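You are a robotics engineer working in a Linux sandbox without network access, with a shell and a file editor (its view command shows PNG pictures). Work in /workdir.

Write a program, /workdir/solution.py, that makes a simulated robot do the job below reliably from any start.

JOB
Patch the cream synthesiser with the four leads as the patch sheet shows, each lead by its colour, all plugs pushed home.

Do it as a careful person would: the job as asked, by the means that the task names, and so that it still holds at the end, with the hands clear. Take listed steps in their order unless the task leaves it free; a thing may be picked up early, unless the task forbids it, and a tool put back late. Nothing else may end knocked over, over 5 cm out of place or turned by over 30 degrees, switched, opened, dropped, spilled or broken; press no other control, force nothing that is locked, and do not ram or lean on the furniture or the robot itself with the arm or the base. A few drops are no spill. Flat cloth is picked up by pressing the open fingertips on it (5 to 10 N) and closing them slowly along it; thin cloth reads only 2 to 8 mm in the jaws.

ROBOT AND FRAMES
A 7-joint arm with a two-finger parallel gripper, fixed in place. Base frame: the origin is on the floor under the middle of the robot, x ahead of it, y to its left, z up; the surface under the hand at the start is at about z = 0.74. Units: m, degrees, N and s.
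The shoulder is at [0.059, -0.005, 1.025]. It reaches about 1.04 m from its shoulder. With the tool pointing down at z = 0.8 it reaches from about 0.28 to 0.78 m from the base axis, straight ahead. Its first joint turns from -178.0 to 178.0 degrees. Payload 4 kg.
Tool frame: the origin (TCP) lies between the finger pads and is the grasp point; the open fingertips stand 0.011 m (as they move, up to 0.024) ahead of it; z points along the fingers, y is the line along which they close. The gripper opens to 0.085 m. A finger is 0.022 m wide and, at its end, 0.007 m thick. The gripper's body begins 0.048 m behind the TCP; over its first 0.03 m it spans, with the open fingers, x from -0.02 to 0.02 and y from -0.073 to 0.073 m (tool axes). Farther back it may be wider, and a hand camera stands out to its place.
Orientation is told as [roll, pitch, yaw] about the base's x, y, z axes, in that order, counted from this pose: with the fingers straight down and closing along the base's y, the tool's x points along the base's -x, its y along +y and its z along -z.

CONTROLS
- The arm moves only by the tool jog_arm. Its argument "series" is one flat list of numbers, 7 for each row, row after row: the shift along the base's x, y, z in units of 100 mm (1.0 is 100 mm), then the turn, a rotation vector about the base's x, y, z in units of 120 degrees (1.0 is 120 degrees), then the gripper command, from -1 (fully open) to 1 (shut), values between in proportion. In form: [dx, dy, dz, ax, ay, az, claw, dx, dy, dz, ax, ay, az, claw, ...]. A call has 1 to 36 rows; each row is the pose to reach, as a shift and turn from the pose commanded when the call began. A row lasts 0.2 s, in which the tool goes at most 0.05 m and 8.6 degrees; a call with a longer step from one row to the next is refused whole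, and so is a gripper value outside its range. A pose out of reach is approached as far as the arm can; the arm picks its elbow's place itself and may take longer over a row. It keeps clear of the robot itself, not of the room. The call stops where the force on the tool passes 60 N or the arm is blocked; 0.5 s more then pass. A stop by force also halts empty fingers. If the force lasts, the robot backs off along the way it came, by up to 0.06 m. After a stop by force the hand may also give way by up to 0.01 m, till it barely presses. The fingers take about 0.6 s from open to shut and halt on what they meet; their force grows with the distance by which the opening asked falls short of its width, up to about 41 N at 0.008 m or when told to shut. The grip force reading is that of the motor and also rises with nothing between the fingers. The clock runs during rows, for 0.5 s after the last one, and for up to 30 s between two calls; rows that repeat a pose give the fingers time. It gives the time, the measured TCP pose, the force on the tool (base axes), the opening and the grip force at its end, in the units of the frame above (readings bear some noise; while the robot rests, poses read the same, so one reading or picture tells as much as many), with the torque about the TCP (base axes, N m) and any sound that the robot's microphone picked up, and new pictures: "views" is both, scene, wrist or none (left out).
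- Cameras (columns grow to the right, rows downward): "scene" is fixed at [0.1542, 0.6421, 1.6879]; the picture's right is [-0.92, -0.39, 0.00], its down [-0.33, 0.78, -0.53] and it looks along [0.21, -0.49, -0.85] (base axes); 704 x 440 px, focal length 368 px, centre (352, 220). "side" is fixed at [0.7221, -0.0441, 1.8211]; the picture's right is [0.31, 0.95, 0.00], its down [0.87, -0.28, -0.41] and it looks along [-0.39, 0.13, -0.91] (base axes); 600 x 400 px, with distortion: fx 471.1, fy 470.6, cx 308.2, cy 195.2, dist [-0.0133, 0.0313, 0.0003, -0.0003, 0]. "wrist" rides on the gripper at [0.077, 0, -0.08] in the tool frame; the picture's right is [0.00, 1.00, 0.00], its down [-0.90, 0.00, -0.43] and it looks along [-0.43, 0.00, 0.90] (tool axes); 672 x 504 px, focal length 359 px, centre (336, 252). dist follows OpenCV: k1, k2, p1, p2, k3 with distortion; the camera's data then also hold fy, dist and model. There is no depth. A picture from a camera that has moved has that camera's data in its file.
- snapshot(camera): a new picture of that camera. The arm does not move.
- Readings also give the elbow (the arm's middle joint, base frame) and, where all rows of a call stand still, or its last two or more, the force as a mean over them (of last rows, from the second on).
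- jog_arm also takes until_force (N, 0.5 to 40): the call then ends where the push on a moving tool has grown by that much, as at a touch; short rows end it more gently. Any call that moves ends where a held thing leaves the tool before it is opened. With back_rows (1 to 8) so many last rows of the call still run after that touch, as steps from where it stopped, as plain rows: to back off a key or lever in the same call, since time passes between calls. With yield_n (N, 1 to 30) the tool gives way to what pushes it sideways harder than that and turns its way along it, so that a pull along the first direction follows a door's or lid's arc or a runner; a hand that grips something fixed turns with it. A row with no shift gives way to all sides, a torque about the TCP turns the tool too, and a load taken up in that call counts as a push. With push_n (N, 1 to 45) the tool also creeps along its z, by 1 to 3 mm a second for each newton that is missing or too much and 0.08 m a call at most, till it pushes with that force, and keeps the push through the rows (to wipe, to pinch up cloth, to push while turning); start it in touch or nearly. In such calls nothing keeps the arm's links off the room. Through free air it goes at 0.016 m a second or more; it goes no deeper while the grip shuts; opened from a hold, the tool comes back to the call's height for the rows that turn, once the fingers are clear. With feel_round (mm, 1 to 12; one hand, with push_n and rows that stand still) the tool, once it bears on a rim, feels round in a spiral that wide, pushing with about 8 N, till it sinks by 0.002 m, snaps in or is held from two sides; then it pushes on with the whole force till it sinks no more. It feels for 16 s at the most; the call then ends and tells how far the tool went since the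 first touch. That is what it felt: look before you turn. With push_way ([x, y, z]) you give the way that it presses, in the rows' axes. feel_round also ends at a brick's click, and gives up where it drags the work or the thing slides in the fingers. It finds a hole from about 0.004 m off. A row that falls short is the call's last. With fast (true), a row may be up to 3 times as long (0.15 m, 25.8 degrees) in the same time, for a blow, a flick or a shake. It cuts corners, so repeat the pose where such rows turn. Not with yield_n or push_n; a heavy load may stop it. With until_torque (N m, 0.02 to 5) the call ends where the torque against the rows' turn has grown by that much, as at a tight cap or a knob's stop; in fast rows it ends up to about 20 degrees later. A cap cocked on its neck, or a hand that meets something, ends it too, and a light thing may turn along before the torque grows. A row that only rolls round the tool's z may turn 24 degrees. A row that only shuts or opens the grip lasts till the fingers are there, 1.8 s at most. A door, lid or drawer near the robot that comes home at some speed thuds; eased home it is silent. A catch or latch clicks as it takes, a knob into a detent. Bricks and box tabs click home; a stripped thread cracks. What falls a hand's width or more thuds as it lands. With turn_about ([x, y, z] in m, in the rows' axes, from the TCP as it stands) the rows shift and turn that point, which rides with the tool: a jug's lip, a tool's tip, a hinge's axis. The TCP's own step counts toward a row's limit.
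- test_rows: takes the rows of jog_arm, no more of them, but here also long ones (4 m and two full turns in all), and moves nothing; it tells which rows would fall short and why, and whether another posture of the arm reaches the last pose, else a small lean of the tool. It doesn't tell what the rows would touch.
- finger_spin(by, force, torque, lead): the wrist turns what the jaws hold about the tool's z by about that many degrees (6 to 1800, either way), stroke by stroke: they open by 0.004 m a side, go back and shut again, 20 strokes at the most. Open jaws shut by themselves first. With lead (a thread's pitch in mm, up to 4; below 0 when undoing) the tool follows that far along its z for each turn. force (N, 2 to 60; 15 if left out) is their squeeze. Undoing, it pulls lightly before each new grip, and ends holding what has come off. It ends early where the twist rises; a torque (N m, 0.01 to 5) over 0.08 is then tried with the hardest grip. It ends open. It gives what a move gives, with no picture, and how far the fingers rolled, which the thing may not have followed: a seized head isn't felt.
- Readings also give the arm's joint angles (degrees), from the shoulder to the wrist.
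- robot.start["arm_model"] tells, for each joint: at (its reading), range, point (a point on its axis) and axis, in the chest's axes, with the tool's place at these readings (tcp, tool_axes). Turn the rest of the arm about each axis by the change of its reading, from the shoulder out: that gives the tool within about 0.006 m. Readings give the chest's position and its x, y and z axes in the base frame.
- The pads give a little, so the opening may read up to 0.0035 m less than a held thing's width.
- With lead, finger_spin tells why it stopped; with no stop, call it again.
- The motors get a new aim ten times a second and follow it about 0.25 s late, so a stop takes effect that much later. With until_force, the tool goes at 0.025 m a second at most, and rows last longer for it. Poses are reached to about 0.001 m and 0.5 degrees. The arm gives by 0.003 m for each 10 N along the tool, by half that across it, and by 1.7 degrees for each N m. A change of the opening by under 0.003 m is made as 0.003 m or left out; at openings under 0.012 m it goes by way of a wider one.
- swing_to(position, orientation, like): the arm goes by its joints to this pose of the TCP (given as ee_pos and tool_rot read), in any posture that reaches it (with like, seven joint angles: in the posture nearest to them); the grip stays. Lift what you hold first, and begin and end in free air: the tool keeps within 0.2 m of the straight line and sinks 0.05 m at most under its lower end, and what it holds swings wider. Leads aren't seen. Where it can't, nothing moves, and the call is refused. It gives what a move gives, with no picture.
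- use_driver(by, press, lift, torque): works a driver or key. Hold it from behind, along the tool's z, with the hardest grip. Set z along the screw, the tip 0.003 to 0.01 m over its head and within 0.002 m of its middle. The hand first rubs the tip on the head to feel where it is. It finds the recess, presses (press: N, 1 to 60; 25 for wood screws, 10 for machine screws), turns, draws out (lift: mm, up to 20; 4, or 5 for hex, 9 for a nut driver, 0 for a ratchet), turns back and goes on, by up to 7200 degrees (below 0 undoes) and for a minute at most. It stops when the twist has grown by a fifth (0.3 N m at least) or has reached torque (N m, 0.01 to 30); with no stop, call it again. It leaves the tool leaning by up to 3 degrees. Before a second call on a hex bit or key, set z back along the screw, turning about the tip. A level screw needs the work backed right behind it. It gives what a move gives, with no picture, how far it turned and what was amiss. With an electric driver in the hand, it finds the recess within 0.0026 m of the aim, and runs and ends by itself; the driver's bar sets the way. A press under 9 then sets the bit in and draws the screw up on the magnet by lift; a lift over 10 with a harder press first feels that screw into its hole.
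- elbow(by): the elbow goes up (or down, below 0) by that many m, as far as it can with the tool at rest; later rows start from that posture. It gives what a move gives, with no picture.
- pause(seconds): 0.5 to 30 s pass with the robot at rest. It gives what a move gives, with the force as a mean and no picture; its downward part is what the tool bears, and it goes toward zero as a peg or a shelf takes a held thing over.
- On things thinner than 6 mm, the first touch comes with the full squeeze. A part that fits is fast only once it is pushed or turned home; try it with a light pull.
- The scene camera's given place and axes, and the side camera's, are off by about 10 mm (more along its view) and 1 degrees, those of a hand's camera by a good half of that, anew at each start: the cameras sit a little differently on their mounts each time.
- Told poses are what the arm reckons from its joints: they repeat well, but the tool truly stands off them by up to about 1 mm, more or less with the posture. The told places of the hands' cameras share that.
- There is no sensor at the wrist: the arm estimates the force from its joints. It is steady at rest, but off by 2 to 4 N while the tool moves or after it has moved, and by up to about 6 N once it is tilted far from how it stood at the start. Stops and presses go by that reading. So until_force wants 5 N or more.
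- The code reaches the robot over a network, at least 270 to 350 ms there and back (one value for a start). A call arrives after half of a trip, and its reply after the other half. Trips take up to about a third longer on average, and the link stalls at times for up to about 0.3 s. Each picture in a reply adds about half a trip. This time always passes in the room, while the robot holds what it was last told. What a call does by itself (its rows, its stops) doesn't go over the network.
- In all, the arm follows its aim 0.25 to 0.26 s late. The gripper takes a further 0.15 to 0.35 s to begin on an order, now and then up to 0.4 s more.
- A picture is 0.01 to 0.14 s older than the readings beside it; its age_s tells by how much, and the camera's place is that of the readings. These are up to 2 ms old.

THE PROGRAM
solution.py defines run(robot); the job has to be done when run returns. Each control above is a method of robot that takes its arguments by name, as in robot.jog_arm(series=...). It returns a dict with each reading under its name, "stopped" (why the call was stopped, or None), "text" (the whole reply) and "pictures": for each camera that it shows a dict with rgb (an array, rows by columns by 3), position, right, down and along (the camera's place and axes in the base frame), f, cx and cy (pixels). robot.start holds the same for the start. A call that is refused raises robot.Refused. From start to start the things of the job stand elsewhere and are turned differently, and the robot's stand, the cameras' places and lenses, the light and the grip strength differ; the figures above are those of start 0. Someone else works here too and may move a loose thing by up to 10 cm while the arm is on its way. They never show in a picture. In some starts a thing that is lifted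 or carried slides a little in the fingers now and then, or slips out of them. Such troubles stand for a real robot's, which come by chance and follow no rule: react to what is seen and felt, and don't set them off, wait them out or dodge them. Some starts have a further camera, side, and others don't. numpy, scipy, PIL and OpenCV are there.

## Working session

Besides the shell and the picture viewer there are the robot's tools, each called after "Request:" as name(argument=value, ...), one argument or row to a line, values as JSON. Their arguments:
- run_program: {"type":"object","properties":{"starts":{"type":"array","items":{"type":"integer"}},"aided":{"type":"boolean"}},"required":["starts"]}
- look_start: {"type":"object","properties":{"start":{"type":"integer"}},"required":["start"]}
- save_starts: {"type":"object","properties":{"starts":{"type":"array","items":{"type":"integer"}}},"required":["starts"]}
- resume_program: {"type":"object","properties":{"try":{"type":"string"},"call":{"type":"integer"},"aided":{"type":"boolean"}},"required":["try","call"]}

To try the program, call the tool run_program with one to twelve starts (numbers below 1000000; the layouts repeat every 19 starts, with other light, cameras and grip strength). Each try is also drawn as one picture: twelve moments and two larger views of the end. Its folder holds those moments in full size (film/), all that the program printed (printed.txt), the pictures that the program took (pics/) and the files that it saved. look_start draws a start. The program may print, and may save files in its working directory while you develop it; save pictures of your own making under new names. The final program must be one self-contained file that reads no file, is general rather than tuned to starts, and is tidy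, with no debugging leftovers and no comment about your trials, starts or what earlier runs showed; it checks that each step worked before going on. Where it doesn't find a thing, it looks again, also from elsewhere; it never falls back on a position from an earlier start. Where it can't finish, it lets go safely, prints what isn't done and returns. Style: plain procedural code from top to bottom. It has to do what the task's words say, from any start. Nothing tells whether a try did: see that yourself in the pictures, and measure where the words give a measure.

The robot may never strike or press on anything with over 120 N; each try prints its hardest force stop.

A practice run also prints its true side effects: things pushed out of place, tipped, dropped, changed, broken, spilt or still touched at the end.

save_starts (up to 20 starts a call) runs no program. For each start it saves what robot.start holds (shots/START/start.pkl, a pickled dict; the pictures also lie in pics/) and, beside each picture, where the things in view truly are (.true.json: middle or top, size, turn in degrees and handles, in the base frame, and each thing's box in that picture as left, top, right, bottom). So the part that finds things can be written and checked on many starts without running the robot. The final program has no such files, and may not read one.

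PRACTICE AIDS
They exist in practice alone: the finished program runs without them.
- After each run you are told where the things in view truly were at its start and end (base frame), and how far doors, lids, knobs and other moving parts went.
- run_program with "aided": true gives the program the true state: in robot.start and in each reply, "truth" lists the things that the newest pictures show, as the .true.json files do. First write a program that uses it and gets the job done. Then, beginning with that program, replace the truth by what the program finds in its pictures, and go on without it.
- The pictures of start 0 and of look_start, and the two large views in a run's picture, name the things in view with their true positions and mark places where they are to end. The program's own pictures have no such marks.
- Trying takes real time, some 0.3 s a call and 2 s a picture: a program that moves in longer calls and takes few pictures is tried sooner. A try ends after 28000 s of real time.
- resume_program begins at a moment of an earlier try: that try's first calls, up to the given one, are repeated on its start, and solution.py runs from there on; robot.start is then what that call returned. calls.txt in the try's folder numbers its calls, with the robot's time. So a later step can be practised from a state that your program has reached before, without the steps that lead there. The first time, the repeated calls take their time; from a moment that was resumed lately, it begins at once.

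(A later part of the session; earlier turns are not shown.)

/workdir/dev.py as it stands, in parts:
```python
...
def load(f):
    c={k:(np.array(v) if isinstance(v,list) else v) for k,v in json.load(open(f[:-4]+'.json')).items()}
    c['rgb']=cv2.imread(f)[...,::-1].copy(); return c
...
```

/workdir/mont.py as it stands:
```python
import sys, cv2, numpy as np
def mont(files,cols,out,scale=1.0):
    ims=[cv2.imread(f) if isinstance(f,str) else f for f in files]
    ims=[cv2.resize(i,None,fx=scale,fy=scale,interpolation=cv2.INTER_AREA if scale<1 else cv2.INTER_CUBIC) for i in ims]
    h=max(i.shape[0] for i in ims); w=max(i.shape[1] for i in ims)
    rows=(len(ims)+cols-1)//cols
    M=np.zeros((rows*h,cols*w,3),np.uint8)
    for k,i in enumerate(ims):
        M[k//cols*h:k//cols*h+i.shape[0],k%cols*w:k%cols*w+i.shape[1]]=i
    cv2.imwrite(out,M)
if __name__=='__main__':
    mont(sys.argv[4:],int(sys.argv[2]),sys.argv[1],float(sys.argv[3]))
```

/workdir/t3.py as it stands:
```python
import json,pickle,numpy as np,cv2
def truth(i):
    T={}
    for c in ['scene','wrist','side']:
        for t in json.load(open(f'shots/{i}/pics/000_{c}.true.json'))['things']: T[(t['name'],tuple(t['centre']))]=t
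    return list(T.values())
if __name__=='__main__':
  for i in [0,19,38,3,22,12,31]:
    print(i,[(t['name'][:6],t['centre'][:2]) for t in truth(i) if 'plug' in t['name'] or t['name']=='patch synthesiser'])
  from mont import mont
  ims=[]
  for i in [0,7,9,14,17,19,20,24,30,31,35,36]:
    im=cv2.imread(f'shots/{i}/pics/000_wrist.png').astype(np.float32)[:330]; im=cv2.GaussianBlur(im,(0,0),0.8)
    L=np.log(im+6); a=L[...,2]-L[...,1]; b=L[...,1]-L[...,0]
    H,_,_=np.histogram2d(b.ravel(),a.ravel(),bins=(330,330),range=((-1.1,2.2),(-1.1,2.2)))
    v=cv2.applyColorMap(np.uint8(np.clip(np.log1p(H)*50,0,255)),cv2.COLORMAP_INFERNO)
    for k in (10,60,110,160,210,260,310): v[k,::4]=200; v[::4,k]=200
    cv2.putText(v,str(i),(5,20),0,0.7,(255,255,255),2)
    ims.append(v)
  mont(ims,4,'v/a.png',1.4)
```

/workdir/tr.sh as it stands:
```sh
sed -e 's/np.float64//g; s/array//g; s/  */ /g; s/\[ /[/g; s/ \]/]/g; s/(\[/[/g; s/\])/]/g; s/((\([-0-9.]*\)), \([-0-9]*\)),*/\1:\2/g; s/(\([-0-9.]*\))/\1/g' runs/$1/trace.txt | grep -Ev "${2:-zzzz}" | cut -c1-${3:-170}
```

```bash
cd /workdir; cat src/l_main.py src/z_debug.py src/a_head.py
```

```text
# ---------------------------------------------------------------- the job

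def begin(robot):
    W.robot, W.snapped, W.opening = robot, False, OPENING
    W.table, W.mount, W.synth, W.sheet, W.hold, W.lay = 0.74, np.zeros(6), None, None, None, []
    W.seated, W.unsnapped, W.courses, W.last_seen, W.loose, W.tried = {}, set(), {}, {}, [], []
    W.trapped, W.views = [], []
    W.moves = {colour: 0 for colour in COLOURS}
    W.cables = {colour: np.zeros(MAP.shape[:2], np.uint8) for colour in COLOURS}
    W.clutter = np.where(MAP[..., 0] > 0.62, 0.28, 0.08)
    read_arm(robot.start)
    note(robot.start)
    update_room()
    glide(np.r_[W.p[:2], max(W.p[2], 1.1)])


def get_to_know_the_table():
    """Find the synthesiser, read the sheet and map the table. Gives what went wrong, or None."""
    whole = locate_synth()
    if whole is None:
        return "the synthesiser wasn't found"
    W.wood = wood_colour(whole)
    if not find_patch():
        return "the patch sheet couldn't be read"
    for _ in range(3):
        map_table(whole)
        update_room()
        feel_panel()
        measured = W.synth if measure_synth() else None
        whole = locate_synth() or whole
        if measured is not None and apart(W.synth, measured) < 0.015:
            break
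    else:
        return "the synthesiser's sockets couldn't be measured"
    W.synth = measured
    map_table(whole)
    map_cables([whole])
    for colour in COLOURS:
        spots = [on_level(whole, pixel, W.table) for pixel in thick_spots(whole, colour)]
        spots = [spot for spot in spots if W.bare[cell(spot)]][:2]
        if spots:
            W.last_seen[colour] = np.mean([s for s in spots if np.linalg.norm(s - spots[0]) < 0.1], 0)
    trace('known', W.synth, W.mount, W.patch, W.last_seen)
    return None


def crowded(plug):
    """Whether a lead that is still to be patched lies close by a plug of another."""
    return any(widen(W.cables[c], 0.03)[cell(plug.middle)] for c in COLOURS if c != plug.colour and free_sockets(c))


def patch_lead(colour, patient):
    """Work on a lead till both its plugs are in, or nothing more can be done for it now.

    With patience, a plug that is hard to get at waits for the leads beside it to be taken away.
    """
    for _ in range(6):
        if not free_sockets(colour):
            return
        plugs = survey(colour)
        trace('survey', colour, [(p.middle, p.axis.round(2), round(p.quality, 2)) for p in plugs])
        plan = plan_next(plugs) or anchors(colour) and plan_fishing(colour)
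        if not plan or patient and plan.cost > 4.5 and crowded(plan.plug):
            trace('NOPLAN', plan and plan.cost)
            return
        trace('plan', plan.cost, plan.grip.kind, plan.grip.opening, plan.there is not None, plan.socket, np.degrees(plan.q).round())
        carry_out(plan)
        look_over()


def patch_all():
    """Patch the leads, the nearest first, then check them and do over what is amiss. Gives what is left undone."""
    order = sorted(COLOURS, key=lambda c: off_synth(W.last_seen[c]) if c in W.last_seen else 1.0)
    for lap in range(5):
        for colour in order:
            patch_lead(colour, patient=lap == 0)
        proud = inspect()
        if not proud and len(W.seated) == 2 * len(COLOURS):
            return []
        for socket in proud:
            push_again(socket)
            look_over()
    return ([f"a {colour} plug isn't in its socket" for colour in COLOURS for _ in free_sockets(colour)]
            + [f"a {W.seated[socket]} plug isn't pushed home" for socket in inspect()])


def run(robot):
    begin(robot)
    trouble = get_to_know_the_table()
    undone = [trouble] if trouble else patch_all()
    overview()
    print("Not done: " + "; ".join(undone) if undone else "All four leads are patched.")


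# DEBUG
import pickle, traceback, os
np.set_printoptions(suppress=True, precision=4, linewidth=250)
LOG = []; SW = []
class Spy:
    def __init__(s, robot):
        s.r = robot; s.start = robot.start; s.Refused = robot.Refused; s.n = 0; s.t = 0; s.truth = None
    def __getattr__(s, name):
        def call(**k):
            try: r = getattr(s.r, name)(**k)
            except s.Refused as e:
                trace('REFUSED', name, e); raise
            s.n += 1; s.t = r.get('time_s', s.t)
            if r.get('truth') and r.get('pictures'): s.truth = r['truth']
            if name == 'snapshot': LOG.append(dict(n=s.n, tcp=W.p, tool=W.R, gap=W.gap, q=W.q, truth=r.get('truth'), W=state()))
            if name == 'swing_to': SW.append(np.linalg.norm(r['force']))
            if any('reach' in x for x in r): trace('SHORT', name, [x for x in r if 'reach' in x])
            if 'heard' in r['text'] or (r.get('stopped') and 'until_force' not in k): trace('TEXT', r.get('stopped'), r['text'].partition('heard')[2][:80])
            return r
        return call
def state():
    import copy
    return copy.deepcopy({k: v for k, v in vars(W).items() if k in ('table', 'mount', 'synth', 'sheet', 'seated', 'wood', 'patch', 'last_seen', 'hold', 'unsnapped', 'courses', 'moves')})
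def dump(name):
    pickle.dump({k: v for k, v in vars(W).items() if k not in ('robot', 'room')}, open(name, 'wb'))
def trace(tag, *a, pic=False):
    if pic: W.robot.snapshot(camera='wrist')
    with open('trace.txt', 'a') as f: print(W.robot.n, round(W.robot.t), tag, *[round(x, 4) if isinstance(x, float) else x for x in a], file=f)
    if tag == 'survey':
        import gzip
        d = {k: v for k, v in vars(W).items() if k not in ('robot', 'room', 'views')}
        d['loose'] = [SimpleNamespace(**{k: v for k, v in vars(p).items() if k != 'pics'}) for p in W.loose]
        pickle.dump(d, gzip.open('W%03d.pkl.gz' % W.robot.n, 'wb', 1))
_run = run
def run(robot):
    try: _run(Spy(robot))
    except Exception:
        trace('CRASH', traceback.format_exc()); print('CRASH')
    trace('swingforce', np.round(np.sort(SW)[-5:], 1))
    pickle.dump(LOG, open('log.pkl', 'wb'))
"""Patch the synthesiser as its patch sheet shows.

Lengths are in metres and in the base frame; angles are in radians unless a name says otherwise.
A plug is told by its tip and by its axis, which points from the cable to the tip.
"""
from types import SimpleNamespace

import cv2
import numpy as np
from scipy import ndimage
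from scipy.optimize import least_squares, minimize
from scipy.spatial.transform import Rotation

UP = np.array([0.0, 0.0, 1.0])
TOOL_DOWN = np.diag([-1.0, 1.0, -1.0])
CAMERA_IN_TOOL = np.array([0.077, 0.0, -0.08])
INKS = {"red": (1.0, 0.0), "blue": (-0.45, -0.9), "yellow": (0.15, 1.0), "green": (-0.8, 0.6)}  # in chroma
COLOURS = tuple(INKS)

# The synthesiser in its own frame: u to the right, v to the back, from the middle of its panel.
SYNTH_HEIGHT, NUT = 0.058, 0.0008
SYNTH_HALF = (0.185, 0.105)
SOCKETS = {(col, row): ((col - 1.5) * 0.085, 0.0187 - 0.044 * row) for col in range(4) for row in range(3)}
KNOBS = [((col - 1.5) * 0.085, 0.064) for col in range(4)]

# The sheet: the height of its middle, its lean, and its socket symbols in the order of SOCKETS.
SHEET_MIDDLE, SHEET_LEAN = 0.133, np.radians(30)
SYMBOL_RIGHT = np.array([(col - 1.5) * 0.0968 for col, _ in SOCKETS])
SYMBOL_UP = np.array([(1 - row) * 0.0714 for _, row in SOCKETS])

# A plug, measured from its tip.
PIN, MIDDLE, BARREL_END, PLUG_LENGTH = 0.030, 0.046, 0.062, 0.074
PIN_RADIUS, BARREL_RADIUS = 0.0032, 0.007

CABLE_LENGTH, CABLE_STEP = 0.4, 0.008
UNSEEN = 0.15       # how much a hidden place counts as showing a cable

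OPENING = 0.024     # of the fingers round a plug
FLOOR_GAP = 0.0008  # least room between the fingertips and what a plug lies on
HOVER = 0.06        # height from which a plug is approached, and to which it is lifted
AIM_HEIGHT = 0.055  # of a plug's tip over its socket when it arrives there
ENTRY = 0.013       # how deep a pin goes into its socket before it is pushed
ARM_STIFFNESS = 2400  # N/m

W = SimpleNamespace()  # the robot and all that is known of the world


# ---------------------------------------------------------------- geometry

def unit(v):
    return np.asarray(v, float) / np.linalg.norm(v)


def heading(angle):
    return np.array([np.cos(angle), np.sin(angle), 0.0])


def turn(rotvec):
    return Rotation.from_rotvec(rotvec).as_matrix()


def rotation_of(rpy_deg):
    return Rotation.from_euler("xyz", rpy_deg, degrees=True).as_matrix() @ TOOL_DOWN


def rpy_of(R):
    return Rotation.from_matrix(R @ TOOL_DOWN.T).as_euler("xyz", degrees=True)


def synth_point(u, v, height=0.0, synth=None):
    """The place of a point given in the synthesiser's frame; a synth is (x, y, panel z, yaw)."""
    s = W.synth if synth is None else synth
    u, v, height = (np.asarray(k, float)[..., None] for k in (u, v, height))
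    return s[:3] + u * heading(s[3]) + v * heading(s[3] + np.pi / 2) + height * UP


def synth_uv(points):
    d = points - W.synth[:3]
    return d @ heading(W.synth[3]), d @ heading(W.synth[3] + np.pi / 2)


def apart(synth, other):
    """About how far the synthesiser's ends lie apart between two poses."""
    return np.linalg.norm((synth - other) * [1, 1, 0, 0.15])


def off_synth(points):
    """How far points lie outside the synthesiser, seen from above; negative inside."""
    u, v = synth_uv(points)
    return np.maximum(abs(u) - SYNTH_HALF[0], abs(v) - SYNTH_HALF[1])


def support(points):
    """The height of the panel or table under points."""
    return np.where(off_synth(points) < 0, W.synth[2], W.table)


def socket_point(socket):
    return synth_point(*SOCKETS[socket])


def free_sockets(colour):
    return [socket for socket in W.patch[colour] if socket not in W.seated]


def anchors(colour):
    """Where a lead leaves those of its plugs that stand in sockets."""
    return [socket_point(socket) + (PLUG_LENGTH - PIN) * UP for socket in W.seated if W.seated[socket] == colour]


def slack(colour, ends):
    """For rows of places: how much farther the lead could easily reach."""
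    return np.min([np.ones(len(ends))] + [0.35 - np.linalg.norm(ends - a, axis=1) for a in anchors(colour)], 0)
```

```bash
cd /workdir; cat sp.py; ls runs/033_start67/pics | tail -60 | tr '\n' ' '; sed -n '395,460p' runs/033_start67/calls.txt | cut -c1-150
```

```text
exec(open('/workdir/dev.py').read())
ns=[int(k) for k in sys.argv[2].split(',')]
showpics(glob.glob('/workdir/runs/'+sys.argv[1])[0],ns,int(sys.argv[3]) if len(sys.argv)>3 else 3,float(sys.argv[4]) if len(sys.argv)>4 else 0.7)
582_wrist.json 582_wrist.png 585_wrist.json 585_wrist.png 597_wrist.json 597_wrist.png 601_wrist.json 601_wrist.png 606_wrist.json 606_wrist.png 608_wrist.json 608_wrist.png 622_wrist.json 622_wrist.png 624_wrist.json 624_wrist.png 626_wrist.json 626_wrist.png 629_wrist.json 629_wrist.png 631_wrist.json 631_wrist.png 633_wrist.json 633_wrist.png 636_wrist.json 636_wrist.png 642_wrist.json 642_wrist.png 656_wrist.json 656_wrist.png 658_wrist.json 658_wrist.png 660_wrist.json 660_wrist.png 662_wrist.json 662_wrist.png 665_wrist.json 665_wrist.png 670_wrist.json 670_wrist.png 672_wrist.json 672_wrist.png 679_wrist.json 679_wrist.png 691_wrist.json 691_wrist.png 694_wrist.json 694_wrist.png 697_wrist.json 697_wrist.png 702_wrist.json 702_wrist.png 705_wrist.json 705_wrist.png 707_wrist.json 707_wrist.png 710_wrist.json 710_wrist.png 713_wrist.json 713_wrist.png 395 998.1 s jog_arm
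396 998.5 s snapshot
397 1000.1 s jog_arm
398 1002.0 s swing_to
399 1004.0 s swing_to
400 1004.3 s snapshot
401 1009.4 s jog_arm
402 1012.1 s swing_to
403 1014.9 s swing_to
404 1017.6 s swing_to
405 1022.0 s jog_arm
406 1022.4 s snapshot
407 1025.5 s jog_arm
408 1028.2 s jog_arm
409 1029.8 s jog_arm
410 1033.1 s jog_arm
411 1037.6 s jog_arm
412 1039.3 s swing_to
413 1043.7 s jog_arm
414 1046.7 s jog_arm
415 1049.1 s jog_arm
416 1050.3 s jog_arm
417 1051.7 s jog_arm
418 1052.7 s jog_arm
419 1054.8 s jog_arm
420 1055.1 s snapshot
421 1057.2 s jog_arm
422 1059.3 s jog_arm
423 1062.6 s jog_arm
424 1062.9 s snapshot
425 1067.3 s jog_arm
426 1070.0 s swing_to
427 1072.6 s swing_to
428 1075.2 s swing_to
429 1077.9 s swing_to
430 1080.6 s swing_to
431 1081.0 s snapshot
432 1083.2 s swing_to
433 1085.2 s swing_to
434 1087.2 s swing_to
435 1089.1 s swing_to
436 1089.5 s snapshot
437 1092.3 s swing_to
438 1094.5 s swing_to
439 1096.4 s swing_to
440 1098.1 s swing_to
441 1098.4 s snapshot
442 1101.0 s swing_to
443 1103.9 s swing_to
444 1104.3 s snapshot
445 1106.6 s swing_to
446 1107.0 s snapshot
447 1110.8 s swing_to
448 1111.2 s snapshot
449 1112.7 s swing_to
450 1115.7 s swing_to
451 1118.0 s swing_to
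452 1118.4 s snapshot
453 1119.5 s snapshot
454 1125.5 s swing_to
455 1131.3 s swing_to
456 1135.8 s jog_arm
457 1137.8 s jog_arm
458 1140.3 s jog_arm
459 1141.4 s jog_arm
460 1143.1 s jog_arm
```

```bash
cd /workdir; cat src/j_plan.py
```

```text
# ---------------------------------------------------------------- planning grips

def grip(tilt_deg, flip=False, roll_deg=0, way=MIDDLE, depth=0.0055, opening=OPENING):
    """A grip in the plug's frame, so far from its tip: the fingers lean toward the tip and reach past the axis."""
    tilt, roll = np.radians([tilt_deg, roll_deg])
    R = turn([roll, 0, 0]) @ turn([0, -tilt, 0]) @ np.diag([-1.0, 1.0, -1.0] if flip else [1.0, -1.0, -1.0])
    p = turn([roll, 0, 0]) @ [-way, 0, 0.011 * abs(np.sin(tilt)) - depth] - 0.024 * R[:, 2]
    cost = (OPENING - opening) * 100 + abs(roll_deg) / 300 + np.interp(depth, [0.0025, 0.0055, 0.009], [1.0, 0.1, 0.0])
    return SimpleNamespace(p=p, R=R, back=turn([roll, 0, 0]) @ UP, opening=opening, cost=cost,
                           kind=(tilt_deg, flip, roll_deg, way), on_cable=False)


def grips_of(tilts, flips, rolls, ways, cost):
    grips = [grip(tilt, flip, roll, way, depth, opening) for tilt in tilts for flip in flips for roll in rolls
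             for way in ways for depth in (0.009, 0.0055, 0.0025) for opening in (OPENING, 0.02)]
    for g in grips:
        g.cost += cost(g.kind[0], g.kind[3])
    return grips


# A plug can be stood upright only if the fingers lean far. To lay it somewhere else any grip will do,
# but only from one on its barrel with the camera toward its tip can the hand lean over without letting go.
PLUGGING_GRIPS = grips_of((40, 46, 50, 55, 60, 66), [False],
                          (0, 10, -10, 25, -25, 45, -45, 70, -70, 100, -100, 140, -140, 180),
                          [MIDDLE], lambda tilt, way: abs(tilt - 57) / 20)
LEANING_GRIPS = grips_of(range(-45, 46, 15), [False], (0, 10, -10, 25, -25, 45, -45, 70, -70), (MIDDLE, 0.037),
                         lambda tilt, way: abs(tilt - 20) / 120 + (MIDDLE - way) * 50)
MOVING_GRIPS = grips_of(range(-45, 61, 15), (False, True), (0, 10, -10, 30, -30, 60, -60), (MIDDLE, 0.036, 0.017),
                        lambda tilt, way: abs(tilt) / 90 + (MIDDLE - way) * 50)


def cable_grips(plug, length):
    """Grips from above on the cable behind a plug; level is the same grip once the plug lies on the table."""
    course, trusted = follow_cable(plug.pics + W.views, plug, length)
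    frame, flat, grips = plug_frame(plug.axis), plug_frame(unit(plug.axis * [1, 1, 0] + 1e-6)), []
    for k in 2 + np.flatnonzero(trusted[2:-1]):
        along = plug_frame(unit((course[k - 1] - course[k + 1]) * [1, 1, 0] + 1e-6))
        p = np.r_[course[k, :2], max(course[k, 2] - 0.01, support(course[k]) + 0.002) + 0.024]
        for flip in (False, True):
            R = along @ grip(0, flip).R
            level = SimpleNamespace(p=flat.T @ (p - plug.tip) * [1, 1, 0] + 0.02 * UP, R=flat.T @ R)
            grips.append(SimpleNamespace(p=frame.T @ (p - plug.tip), R=frame.T @ R, back=frame.T @ UP, opening=OPENING,
                                         cost=0.05 * abs(k - 5), kind=(k, flip), on_cable=True, level=level))
    return grips


def grip_poses(grips, tip, axis):
    frame = plug_frame(axis)
    return np.array([g.p for g in grips]) @ frame.T + tip, frame @ np.array([g.R for g in grips])


def cable_cost(p, R, opening, cables):
    """For rows of tool poses: a cost for cables under the fingertips or between them."""
    points = np.concatenate([finger_points(gap) for gap in (opening, 0.019)])
    placed = points[points[:, 2] > 0.01] @ R.transpose(0, 2, 1) + p[:, None]
    low = ramp(W.room.fixed[cell(placed)] - placed[..., 2], -0.011, -0.007)
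    return 3.0 * (low * (cables[cell(placed)] > 0)).max(1)


def retry_cost(p, R):
    """For rows of tool poses: a cost for being near grips that were tried in vain."""
    return sum(2.0 * (np.linalg.norm(p - at, axis=1) < 0.02) * ((R * axes).sum((1, 2)) > 2.9) for at, axes in W.tried)


def cables_beside(plug, on_cable):
    """The map of all leads without the part that is to be gripped."""
    own = np.full(MAP.shape[:2], on_cable, np.float32)
    raise_bar(own, plug.tip - 0.03 * plug.axis, plug.tip - 0.075 * plug.axis, 0.014, 1)
    return np.max([W.cables[c] * (own == 0 if c == plug.colour else 1) for c in COLOURS], 0)


def rate_grips(grips, plug):
    """The grips that the hand and the arm can take on a plug, as (cost, grip, posture over it)."""
    if not grips:
        return []
    p, R = grip_poses(grips, plug.tip, plug.axis)
    cost, cables = np.array([g.cost for g in grips]) + retry_cost(p, R), cables_beside(plug, grips[0].on_cable)
    for opening in {g.opening for g in grips}:
        rows = np.flatnonzero([g.opening == opening for g in grips])
        cost[rows] += np.where(hand_room(p[rows], R[rows], opening) > FLOOR_GAP, 0, np.inf)
        rows = rows[np.isfinite(cost[rows])]
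        cost[rows] += cable_cost(p[rows], R[rows], opening, cables)
        cost[rows] += np.where(hand_room(p[rows], R[rows], opening + 0.004) > 0, 0, 0.7)
    best_of_kind = {grips[k].kind: k for k in np.argsort(-cost) if np.isfinite(cost[k])}
    free = np.array(sorted(best_of_kind.values(), key=lambda k: cost[k])[:70], int)
    row, q = postures(p[free], R[free])
    row = free[row]
    over, reached = inverse(p[row] + HOVER * UP, R[row], q, rounds=8, ease=False)
    good = reached & (arm_room(q) > 0) & (abs(over - q).max(1) < 0.6)
    cost = cost[row] + (strain(q) + strain(over)) / 2 + effort(over, W.q) / 5 + 8 * sinking(W.room.wires, p[row], R[row])
    return sorted([(cost[k], grips[row[k]], over[k]) for k in np.flatnonzero(good)], key=lambda option: option[0])


def hold_of(g, colour):
    """A gripped plug in the tool's frame."""
    return plug_at(colour, -g.R.T @ g.p - MIDDLE * g.R[0], g.R[0])


def upright(hold, azimuth):
    """The tool's axes when the held plug points down and the wrist leans toward the azimuth."""
    lean = unit(hold.axis * hold.axis[2] - UP)
    return (np.c_[-UP, heading(azimuth), np.cross(-UP, heading(azimuth))]
            @ np.c_[hold.axis, lean, np.cross(hold.axis, lean)].T)


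def home_poses(hold, socket, azimuths):
    R = np.array([upright(hold, azimuth) for azimuth in azimuths])
    return socket_point(socket) - PIN * UP - R @ hold.tip, R


def rate_pluggings(hold, socket, start):
    """The ways to push a held plug into a socket, as (cost, posture over the socket).

    Where the hold leaves the hand no room to go all the way, the plug is gripped anew once its pin has entered.
    """
    azimuths = np.radians(np.r_[0:360:15])
    first, first_R = home_poses(hold, socket, azimuths)
    p, R = home_poses(hold_of(grip(55), hold.colour), socket, azimuths)
    direct = hand_room(first, first_R, OPENING + 0.004) > 0
    p[direct], R[direct] = first[direct], first_R[direct]
    palm = height_over(W.room.palm, PALM, p, R)
    free = np.flatnonzero((hand_room(p, R, OPENING + 0.004) > 0)
                          & (hand_room(first + (PIN - ENTRY + 0.002) * UP, first_R, OPENING) > 0))
    row, q = postures(p[free], R[free])
    row = free[row]
    over, reached = inverse(first[row] + (PIN + AIM_HEIGHT) * UP, first_R[row], q, rounds=10, ease=False)
    away, left = inverse(p[row] - 0.04 * R[row, :, 2] + 0.03 * UP, R[row], q, rounds=8, ease=False)
    good = reached & left & (arm_room(q) > 0.005) & (np.maximum(abs(over - q), abs(away - q)).max(1) < 0.7)
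    cost = 1.5 * ~direct + 30 * np.maximum(0, 0.02 - palm) + 12 * sinking(W.room.wires, p, R, PALM)
    for anchor in anchors(hold.colour):
        cost += 0.6 * ramp(-R[:, :, 2] @ unit((anchor - socket_point(socket)) * [1, 1, 0] + 1e-6), 0.1, 0.55)
    cost += sum(3 * ramp(R[:, :, 2] @ lean, 0.6, 0.9) for at, lean in W.trapped if at == socket)
    cost = cost[row] + strain(q) + strain(over) + effort(over, start)
    return sorted([(cost[k], over[k]) for k in np.flatnonzero(good)], key=lambda option: option[0])


def nearest_socket(plug):
    return min(free_sockets(plug.colour), key=lambda socket: np.linalg.norm(socket_point(socket) - plug.middle))


def plan_plugging(plug):
    """Ways to take a loose plug straight to its socket."""
    socket = nearest_socket(plug)
    return [SimpleNamespace(cost=cost + more / 2, plug=plug, grip=g, q=q, there=None, socket=socket)
            for cost, g, q in rate_grips(PLUGGING_GRIPS, plug)[:8]
            for more, _ in rate_pluggings(hold_of(g, plug.colour), socket, q)[:1]]


def resting_places(plug, least_way):
    """Poses on the bare table or the panel in which the hand could lean over a plug, as (cost, tip, axis).

    With a least way the plug is to be left there: it has to go that far, and it would spring back from a turn.
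    """
    floor = MAP + support(MAP)[..., None] * UP
    on_panel = (off_synth(MAP) < 0) & (least_way == 0)
    taken = (W.room.fingers > floor[..., 2] + 0.002) | (((W.bare == 0) | (off_synth(MAP) < 0.004)) & ~on_panel)
    taken = taken.astype(np.uint8)
    others = np.max([W.cables[colour] for colour in COLOURS if colour != plug.colour], 0)
    shut = widen(taken, 0.03) | widen(others, 0.024)
    middles = floor[::10, ::10][shut[::10, ::10] == 0] + BARREL_RADIUS * UP
    middles, axes = np.repeat(middles, 24, 0), np.tile([heading(a) for a in np.radians(np.r_[0:360:15])], (len(middles), 1))
    tips, way = middles + MIDDLE * axes, np.linalg.norm(middles - plug.middle, axis=1)
    cost = 4 * way + 25 * np.maximum(0, least_way - way)
    cost += (1.2 if least_way else 0.6) * np.arccos(np.clip(axes @ plug.axis, -1, 1))
    cost += 0.3 * widen(W.cables[plug.colour], 0.02)[cell(middles)] + 3 * widen(taken, 0.012)[cell(tips)]
    cost += 0.3 * widen(taken, 0.05)[cell(middles)] + 0.5 * on_panel[cell(middles)]
    cost += 30 * np.maximum(0, 0.08 - slack(plug.colour, tips - PLUG_LENGTH * axes))
    g = grip(55)
    frames = np.stack([axes, np.cross(UP, axes), np.tile(UP, (len(axes), 1))], 2)
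    p, R = tips + frames @ g.p, frames @ g.R
    reach, cost = np.linalg.norm(p - 0.31 * R[:, :, 2] - W.arm.points[1], axis=1), cost + retry_cost(p, R)
    order = np.array([k for k in np.argsort(cost) if 0.33 < reach[k] < 0.68][:2500], int)
    order = order[hand_room(p[order] + 0.002 * UP, R[order], 0.04) > 0][:400]
    cost[order] += 0.8 * (hand_room(p[order] + 0.002 * UP - 0.02 * axes[order], R[order], OPENING) < 0)  # it may slide back
    order = order[np.argsort(cost[order])][:150]
    row, q = postures(p[order], R[order])
    row, best = order[row], {}
    total = cost[row] + strain(q) / 2 + 9 * (arm_room(q) < 0.01) + 8 * sinking(W.room.wires, p[row], R[row])
    for k in np.argsort(total):
        best.setdefault(row[k], (total[k], tips[row[k]], axes[row[k]]))
    return list(best.values())[:40]


def poses_at(g, places):
    return [np.concatenate(k) for k in zip(*(grip_poses([g], tip, axis) for _, tip, axis in places))]


def plan_moving(plug, grips, lean):
    """Ways to lay a plug in a better place and, if asked, to lean the hand over there and take it to its socket."""
    options, plans, socket, more = rate_grips(grips, plug), [], None, 0.0
    places = resting_places(plug, 0 if lean else 0.07 + 0.02 * W.moves[plug.colour]) if options else []
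    if places and lean:
        socket = nearest_socket(plug)
        more = min([cost for cost, _ in rate_pluggings(hold_of(grip(55), plug.colour), socket, options[0][2])] + [np.inf])
    for cost, g, q in options[:8] if places and more < np.inf else []:
        p, R = poses_at(g.level if g.on_cable else grip(*g.kind[:2], 0, g.kind[3]), places)
        row, there = postures(p + HOVER * UP, R)
        down, reached = inverse(p[row], R[row], there, rounds=8, ease=False)
        good = reached & (hand_room(p[row], R[row], OPENING) > 0) & (arm_room(down) > 0)
        total = cost + more / 2 + np.array([places[k][0] for k in row]) + strain(there) / 2 + effort(there, q) / 2
        if lean:
            p, R = poses_at(grip(55), places)
            leant, reached = inverse(p[row], R[row], down, rounds=20, ease=False)
            good &= reached & (leant[:, 5] * down[:, 5] > 0.06) & (arm_room(leant) > 0)
            total += strain(leant) / 2 + np.maximum(0, abs(leant - down).max(1) - 1.0)
        plans += [SimpleNamespace(cost=total[k], plug=plug, grip=g, q=q, there=there[k], socket=socket, hoist=False)
                  for k in np.flatnonzero(good)]
    return plans


def plan_hoisting(plug, unseen=0.0):
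    """Ways to grip a plug's cable wherever it is free, to hoist the plug by it, and to lower it on the open table.

    The plug may stand in for one that lies an unseen length of cable farther on.
    """
    plans, room = [], np.minimum(MAP_STEP * ndimage.distance_transform_edt(W.bare), np.minimum(off_synth(MAP), 0.08))
    for cost, g, q in rate_grips(cable_grips(plug, 0.3), plug)[:12]:
        (p,), (R,) = grip_poses([g], plug.tip, plug.axis)
        low = level_grid(np.r_[p[:2], W.table + 0.04], 0.14 + unseen, 0.14 + unseen, 0.02).reshape(-1, 3)
        low = low[(hand_room(low, np.tile(R, (len(low), 1, 1)), OPENING) > 0) & (off_synth(low) > 0.04)]
        tops = (low[:, None] + np.c_[np.r_[0.08:0.23:0.02]] * UP).reshape(-1, 3)
        tops = tops[slack(plug.colour, tops - 0.02 * UP) > g.kind[0] * CABLE_STEP + unseen - 0.01]
        landing = tops + 0.6 * (plug.middle + unseen * plug.axis - p)
        total = cost + 10 * (0.43 + W.table - tops[:, 2] - room[cell(tops)] - room[cell(landing)])
        total += 3 * np.linalg.norm((tops - p)[:, :2], axis=1)
        best = np.argsort(total)[:20]
        there, reached = inverse(tops[best], R, np.tile(q, (len(best), 1)), ease=False) if len(best) else (best, best)
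        plans += [SimpleNamespace(cost=total[best[k]], plug=plug, grip=g, q=q, there=there[k], socket=None, hoist=True)
                  for k in np.flatnonzero(reached)]
    return plans


def plan_fishing(colour):
    """The best way to hoist a half-patched lead whose plug is out of sight, as over the table's edge; or None."""
    pics, seated = [], plug_at(colour, anchors(colour)[0] - (PLUG_LENGTH - MIDDLE) * UP, -UP)
    for _ in range(2):
        course, trusted = follow_cable(pics + W.views, seated, CABLE_LENGTH)
        last = np.flatnonzero(trusted & ((W.bare[cell(course)] > 0) | (off_synth(course) < 0.02))).max(initial=0)
        if last < 10:
            return None
        pics = pics or close_views(course[last])
    axis = unit(course[last] - course[last - 2])
    stand_in = plug_at(colour, course[last] + (PLUG_LENGTH - MIDDLE) * axis, axis)
    stand_in.pics = pics
    update_room(W.loose, colour)
    trace('fishing', last, course[last], axis)
    return min(plan_hoisting(stand_in, CABLE_LENGTH - last * CABLE_STEP), key=lambda plan: plan.cost, default=None)


def plan_next(plugs):
    """The best next step for a lead, or None. A plug close by the synthesiser goes first, lest it be pushed closer."""
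    best = None
    for surcharge, planner in ((0.0, plan_plugging),
                               (0.5, lambda plug: plan_moving(plug, LEANING_GRIPS, True)),
                               (3.5, lambda plug: plan_moving(plug, MOVING_GRIPS, False)),
                               (4.5, lambda plug: plan_moving(plug, cable_grips(plug, 0.13), False)),
                               (5.5, plan_hoisting)):
        for plug in plugs if best is None or best.cost > surcharge + 1.5 else []:
            update_room([other for other in W.loose if other is not plug], plug.colour)
            for plan in planner(plug):
                plan.cost += surcharge + sum(ramp(-abs(off_synth(other.middle)), -0.09, -0.04)
                                             for other in plugs if other is not plug)
                best = plan if best is None or plan.cost < best.cost else best
    return best
```

```bash
cd /workdir; python3 sp.py 033_start67 400,406,424,431,436,441,444,448,452 3 0.7
```

```text
(no output)
```

View /workdir/v/a.png

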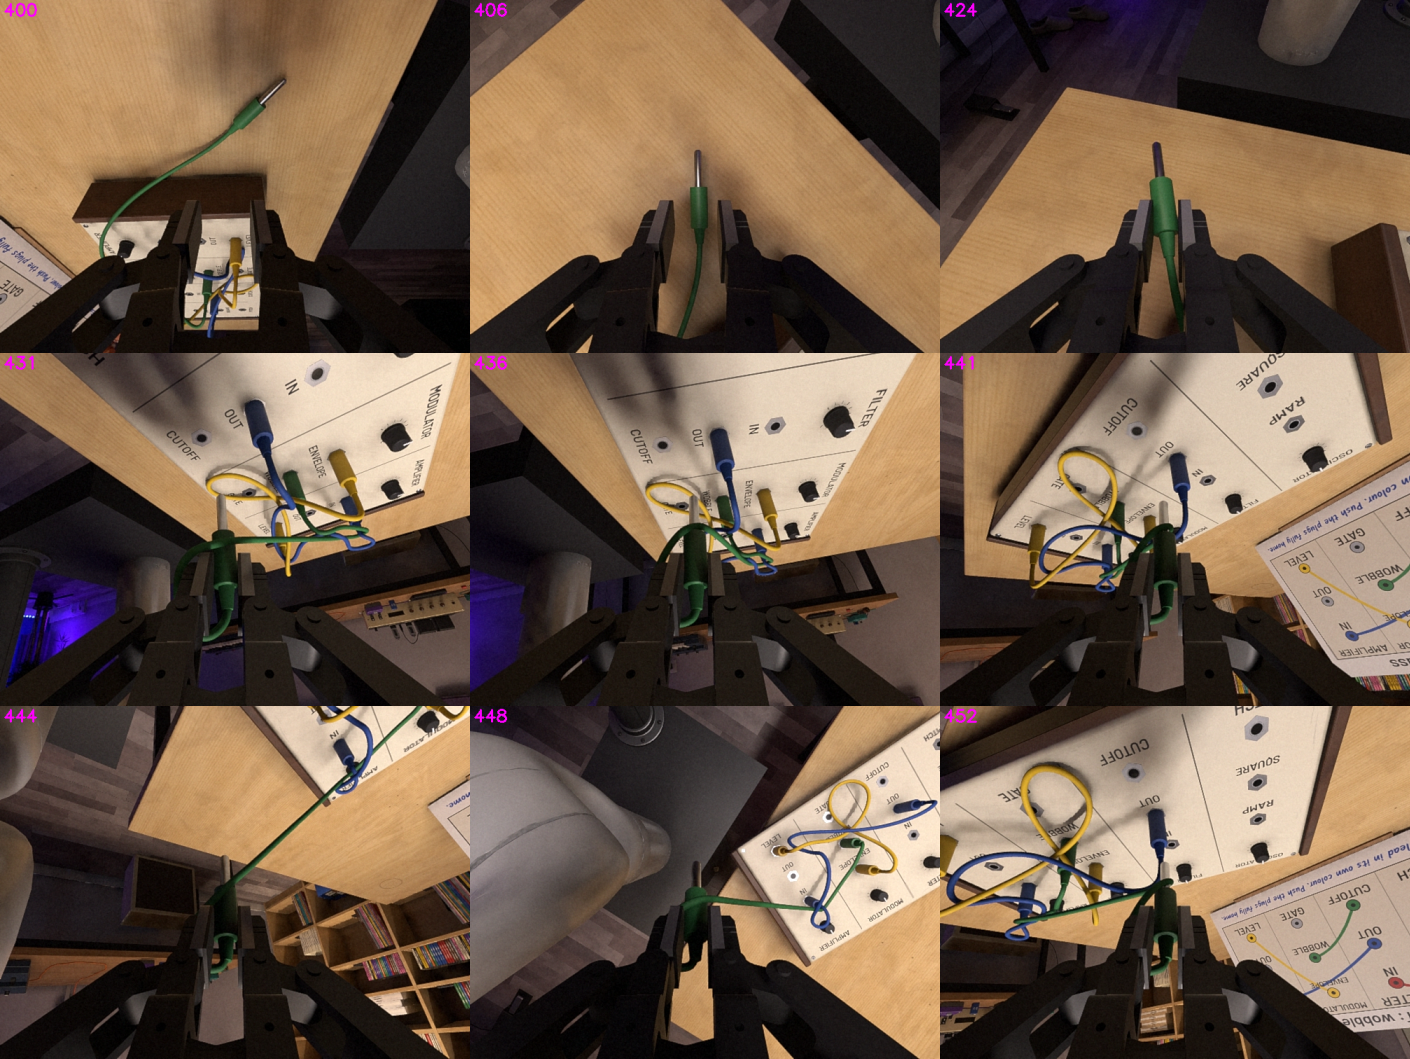

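```bash
cd /workdir; ls runs/033_start67 | grep -v '^W[0-9]' | tr '\n' ' '; echo; for d in runs/029_* runs/03[0-3]_*; do echo -n "$(basename $d): "; awk '$3~/^(TAUT|MOVED|GIVEUP|NOPATH2?)$/ {printf "%s@%s ",$3,$1}' $d/trace.txt; echo; done | grep '@'; cat > t46.py <<'E'
import pickle,sys,glob,numpy as np
from types import SimpleNamespace
np.set_printoptions(suppress=True,precision=3,linewidth=200)
for d in sorted(glob.glob('runs/'+sys.argv[1])):
    try: L=pickle.load(open(d+'/log.pkl','rb'))
    except Exception as e: print(d,e); continue
    last=None; out=[]
    for e in L:
        for t in e['truth'] or []:
            if 'synth' in t.get('name','') and 'socket' not in t.get('name',''):
                pos=np.array(t.get('middle') or t.get('top'))[:2]; yaw=t.get('turn_deg',t.get('turn'))
                cur=np.r_[pos,yaw]
                if last is None: first=cur
                elif np.linalg.norm(cur[:2]-last[:2])>0.002 or abs(cur[2]-last[2])>0.5: out.append((e['n'],(cur-last).round(3).tolist()))
                last=cur
    if last is None: print(d, L[3]['truth'][:2] if L[3]['truth'] else None); continue
    print(d[5:],'total',(last-first),out)
E
python3 t46.py '033_*' | cut -c1-400
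```

```text
calls.txt film film.png log.pkl pics printed.txt solution.py trace.txt 
029_start43: GIVEUP@338 GIVEUP@389 GIVEUP@438 GIVEUP@486 GIVEUP@562 GIVEUP@670 GIVEUP@784 GIVEUP@838 GIVEUP@888 
029_start48: MOVED@136 MOVED@159 TAUT@403 GIVEUP@435 GIVEUP@479 GIVEUP@530 GIVEUP@578 
029_start50: GIVEUP@167 
029_start57: GIVEUP@606 
033_start65: TAUT@441 MOVED@453 
033_start66: MOVED@53 MOVED@124 MOVED@161 
033_start67: TAUT@431 MOVED@436 MOVED@441 TAUT@444 TAUT@446 TAUT@448 MOVED@452 GIVEUP@453 
033_start68: MOVED@331 
033_start74: GIVEUP@254 Traceback (most recent call last):
  File "/workdir/t46.py", line 11, in <module>
    pos=np.array(t.get('middle') or t.get('top'))[:2]; yaw=t.get('turn_deg',t.get('turn'))
        ~~~~~~~~~~~~~~~~~~~~~~~~~~~~~~~~~~~~~~~~~^^^^
IndexError: too many indices for array: array is 0-dimensional, but 1 were indexed
```

```bash
cd /workdir; python3 - <<'E'
import pickle
from types import SimpleNamespace
L=pickle.load(open('runs/033_start67/log.pkl','rb'))
for t in L[3]['truth'][:30]:
    if 'synth' in str(t.get('name','')): print(str(t)[:400])
E
cat dev.py | cut -c1-220
```

```text
{'name': 'patch synthesiser filter knob', 'centre': [0.483, 0.27, 0.807], 'handles': [[0.483, 0.27, 0.808]], 'moves': 'turns', 'axis': [0.0, 0.0, -1.0], 'pivot': [0.483, 0.27, 0.798], 'now': 135.0, 'shut_open': [0.0, 270.0]}
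{'name': 'patch synthesiser', 'centre': [0.421, 0.224, 0.77], 'size': [0.37, 0.21, 0.061], 'yaw': -87.0, 'tilt': 0, 'foot_top_z': [0.74, 0.801]}
{'name': 'patch synthesiser modulator knob', 'centre': [0.487, 0.185, 0.807], 'handles': [[0.487, 0.185, 0.808]], 'moves': 'turns', 'axis': [0.0, 0.0, -1.0], 'pivot': [0.487, 0.185, 0.798], 'now': 135.0, 'shut_open': [0.0, 270.0]}
{'name': 'patch synthesiser oscillator knob', 'centre': [0.478, 0.354, 0.807], 'handles': [[0.478, 0.354, 0.808]], 'moves': 'turns', 'axis': [0.0, 0.0, -1.0], 'pivot': [0.478, 0.354, 0.798], 'now': 135.0, 'shut_open': [0.0, 270.0]}
import glob, json, pickle, time, sys, os
for _f in sorted(glob.glob('/workdir/src/[a-y]_*.py')): exec(compile(open(_f).read(),_f,'exec'))
from mont import mont
from t3 import truth
def load(f):
    c={k:(np.array(v) if isinstance(v,list) else v) for k,v in json.load(open(f[:-4]+'.json')).items()}
    c['rgb']=cv2.imread(f)[...,::-1].copy(); return c
def true_synth(i):
    T=truth(i%19)+truth(i%19+19); s=[t for t in T if t['name']=='patch synthesiser'][0]
    return np.r_[s['centre'][:2],0.798,np.radians(s['yaw'])]
np.set_printoptions(suppress=True,precision=4,linewidth=200)
W.table=0.74; W.mount=np.zeros(6)
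def logs(pat='runs/008_*'):
    return {int(d.split('start')[1]):pickle.load(open(d+'/log.pkl','rb')) for d in sorted(glob.glob(pat))}
def bgr(p): return p['rgb'][...,::-1].copy()
def setup(log):
    W.table=0.74; W.mount=np.zeros(6); W.seated={}
    W.synth=search_synth(log[0][1])[1]; pics=[e[1] for e in log if e[0]=='cal']
    return calibrate(pics),pics
def setup2(i,log):
    read_arm(pickle.load(open(f'shots/{i}/start.pkl','rb')))
    for e in log:
        p,R=forward(e[2][None])[:2]; e[1].update(tcp=p[0],tool=R[0],gap=0.085 if e[0] in('over','sheet','cal') else 0.024)
    setup(log); W.wood=wood_colour(log[0][1])
def draw(pic,plugs,im=None):
    im=bgr(pic) if im is None else im
    for p in plugs:
        a=project(pic,p.tip-np.array([0,0.03,0.062,0.074])[:,None]*p.axis)
        for k in a: cv2.circle(im,tuple(int(j) for j in np.rint(k*8)),14,(255,0,255) if p.flat else (0,255,255),-1,cv2.LINE_AA,3)
    return im
def runpics(d):
    log=pickle.load(open(d+'/log.pkl','rb')); fs=sorted(glob.glob(d+'/pics/*_wrist.png'),key=lambda f:int(os.path.basename(f).split('_')[0]))[-len(log):]
    return {e['n']:dict(e,file=f) for e,f in zip(log,fs)}
def getpic(e,restore=True):
    if restore: vars(W).update(e['W'])
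    return dict(load(e['file']),tcp=e['tcp'],tool=e['tool'],gap=e['gap'])
def showpics(d,ns,cols=3,scale=0.7,crop=None):
    P=runpics(d); ims=[]
    for n in ns:
        n=max(k for k in P if k<=n); im=cv2.imread(P[n]['file'])
        if crop: im=im[crop[0]:crop[1],crop[2]:crop[3]].copy()
        cv2.putText(im,str(n),(5,22),0,0.8,(255,0,255),2); ims.append(im)
    mont(ims,cols,'/workdir/v/a.png',scale)
VERB=False
def trace(*a,**k):
    if VERB: print(*a)
def tplug(e,near,colour=''):
    return min([t for t in e['truth'] if colour+' patch plug' in t['name']],key=lambda t:np.linalg.norm(np.array(t['centre'])-near))
def draw_strokes(pic,tip,axis,crop=(170,470,280,396),z=4):
    im=cv2.resize((255*(bgr(pic)[crop[0]:crop[1],crop[2]:crop[3]]/255.)**0.7).astype(np.uint8),None,fx=z,fy=z,interpolation=cv2.INTER_CUBIC)
    side=unit(np.cross(axis,camera_pose(pic)[0]-tip)); toward=np.cross(side,axis)
    way,r,a=STROKES[:3,:,None]
    for u in project(pic,tip-way*axis+r*(np.cos(a)*toward+np.sin(a)*side)):
        cv2.circle(im,tuple(int(k) for k in np.rint(((u-[crop[2],crop[0]]+0.5)*z-0.5)*8)),14,(0,255,255),-1,cv2.LINE_AA,3)
    return im
def loadW(d,n):
    import gzip
    W.tried=[]; W.trapped=[]; vars(W).update(pickle.load(gzip.open('/workdir/runs/%s/W%03d.pkl.gz'%(d,n))))
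def why(d,n,colour):
    loadW(d,n); print('==',d,n,colour,W.synth)
    for plug in [p for p in W.loose if p.colour==colour]:
        update_room([o for o in W.loose if o is not plug],colour)
        g=rate_grips(PLUGGING_GRIPS,plug); m=rate_grips(MOVING_GRIPS,plug); r=resting_places(plug)
        print(np.round(synth_uv(plug.middle),3),plug.axis.round(2),'plugging',[(round(float(c),2),x.kind[0],x.kind[2]) for c,x,_ in g[:3]],'moving',[(round(float(c),2),x.kind) for c,x,_ in m[:2]],'places',len(r))
    for s in free_sockets(colour):
        for t in (46,55):
            o=rate_pluggings(hold_of(grip(t),colour),s,W.q); print(' ',s,t,len(o),[(round(float(c),2),np.degrees(q).round().astype(int).tolist()) for c,q in o[:1]])
def loadW2(d,n):
    """state at a survey, with the pictures of that survey"""
    W.moves={c:0 for c in COLOURS}; W.courses={}; W.unsnapped=set(); loadW(d,n)
    P=runpics('/workdir/runs/'+d); ns=[k for k in sorted(P) if k<=n][-2:]; pics=[getpic(P[k],False) for k in ns]
    for p in W.loose: p.pics=pics
    if hasattr(W,'wires') and not W.courses: W.courses={c:(np.zeros(0),)*3 for c in COLOURS}
    return pics
def say(plan):
    if plan is None: return 'NONE'
    s='%.2f %s %s'%(plan.cost,plan.grip.kind,plan.socket)
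    if plan.there is not None:
        p,R=(k[0] for k in forward(plan.there[None])[:2]); h=hold_of(plan.grip,'')
        s+=' to %s by %.3f turn %d'%(np.round(synth_uv(p),2),np.linalg.norm((p+R@h.middle-plan.plug.middle)[:2]),np.degrees(np.arccos(np.clip(R@h.axis@plan.plug.axis,-1,1))))
    return s
class Fake:
    class Refused(Exception): pass
    def __init__(s): s.q=W.q.copy(); s.t=0; s.n=0
    def reply(s):
        p,R=forward(s.q[None])[:2]; s.n+=1
        return {'ee_pos':p[0],'tool_rot':rpy_of(R[0]),'joint angles':np.degrees(s.q),'force':[0,0,0],'finger_gap':W.opening,'text':'','stopped':None}
    def swing_to(s,position,orientation,like): s.t+=1+abs(np.radians(like)-s.q).max(); s.q=np.radians(like); return s.reply()
    def jog_arm(s,series,**k):
        p,R=forward(s.q[None])[:2]; s.t+=0.8+(np.linalg.norm(series[-7:-4])*4 if 'until_force' in k else len(series)/35)
        for r in np.reshape(series,(-1,7)): s.q=inverse(p+r[:3]/10,turn(np.radians(r[3:6]*120))@R,s.q[None],10,False)[0][0][:]
        return s.reply()
    def snapshot(s,camera):
        R=W.R; along=R@[-0.43,0,0.903]; right=R[:,1]
        return {'pictures':{'wrist':dict(rgb=np.zeros((504,672,3),np.uint8),position=W.p+R@CAMERA_IN_TOOL,right=right,down=np.cross(along,right),along=along,f=359,cx=336,cy=252)}}
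_l2=loadW2
def loadW2(d,n):
    pics=_l2(d,n); P=runpics('/workdir/runs/'+d)
    w=[l.split() for l in open('/workdir/runs/'+d+'/trace.txt') if ' wires ' in l and int(l.split()[0])<=n]
    W.views=[getpic(P[k],False) for k in [k for k in sorted(P) if k<=int(w[-1][0])][-int(w[-1][3]):]] if w else []
    return pics
```

```bash
cd /workdir; cat > t46.py <<'E'
import pickle,sys,glob,numpy as np
from types import SimpleNamespace
np.set_printoptions(suppress=True,precision=3,linewidth=200)
for d in sorted(glob.glob('runs/'+sys.argv[1])):
    try: L=pickle.load(open(d+'/log.pkl','rb'))
    except Exception as e: print(d,e); continue
    last=None; out=[]
    for e in L:
        for t in e['truth'] or []:
            if t['name']=='patch synthesiser':
                cur=np.r_[t['centre'][:2],t['yaw']]
                if last is None: first=cur
                elif np.linalg.norm(cur[:2]-last[:2])>0.002 or abs(cur[2]-last[2])>1.1: out.append((e['n'],(cur-last).round(3).tolist()))
                last=cur
    if last is None: continue
    if out: print(d[5:],'total',(last-first),out)
E
python3 t46.py '033_*' | cut -c1-400;  python3 t46.py '029_*' | cut -c1-400; python3 t46.py '02[0-8]_*' | cut -c1-300
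```

```text
033_start65 total [ 0.    -0.008 -1.   ] [(441, [-0.001, -0.007, -1.0])]
033_start67 total [ -0.067  -0.026 -26.   ] [(436, [-0.018, -0.011, -8.0]), (441, [-0.019, -0.008, -7.0]), (444, [-0.002, 0.0, -1.0]), (446, [-0.017, -0.005, -6.0]), (448, [-0.011, -0.002, -4.0])]
033_start68 total [-0.001 -0.002  0.   ] [(276, [-0.001, -0.002, 0.0])]
029_start54 total [-0.002  0.     1.   ] [(500, [-0.002, 0.0, 1.0])]
020_start26 total [ 0.009 -0.002 -3.   ] [(6, [0.009, -0.002, -3.0])]
027_start29 total [ 0.003 -0.009  1.   ] [(52, [0.003, -0.009, 1.0])]
```

```bash
cd /workdir; sh tr.sh 033_start65 ' (entered|offset|holes|aim|hold|again|wires) ' 150 | awk '$1>=405 && $1<=460'; python3 sp.py 033_start65 420,432,441,453 2 0.8
```

```text
422 996 inspect 4 [((3, 0), -0.0005, 0.6545), ((3, 2), -0.0005, 0.5555), ((2, 0), -0.001, 0.6539), ((0, 0), 0.0, 0.6536), ((1, 0), 0.0, 0.6671), ((2, 
428 1006 survey blue [([0.4868, 0.0321, 0.7498], [-0.99, -0. , -0.15], 0.7)]
428 1006 plan 6.239 (np.int6414, False) 0.024 True None [2. 39. 0. 82. -0. 59. 98.]
436 1024 gripped 0.0032 [-0.1 -0.4 1.4]
441 1032 TAUT [1.8 17.5 -5.4]
441 1032 carried False 0.0032
453 1066 MOVED 0.54212683 True [0.0005 -0.0077 0. -0.0117]
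```

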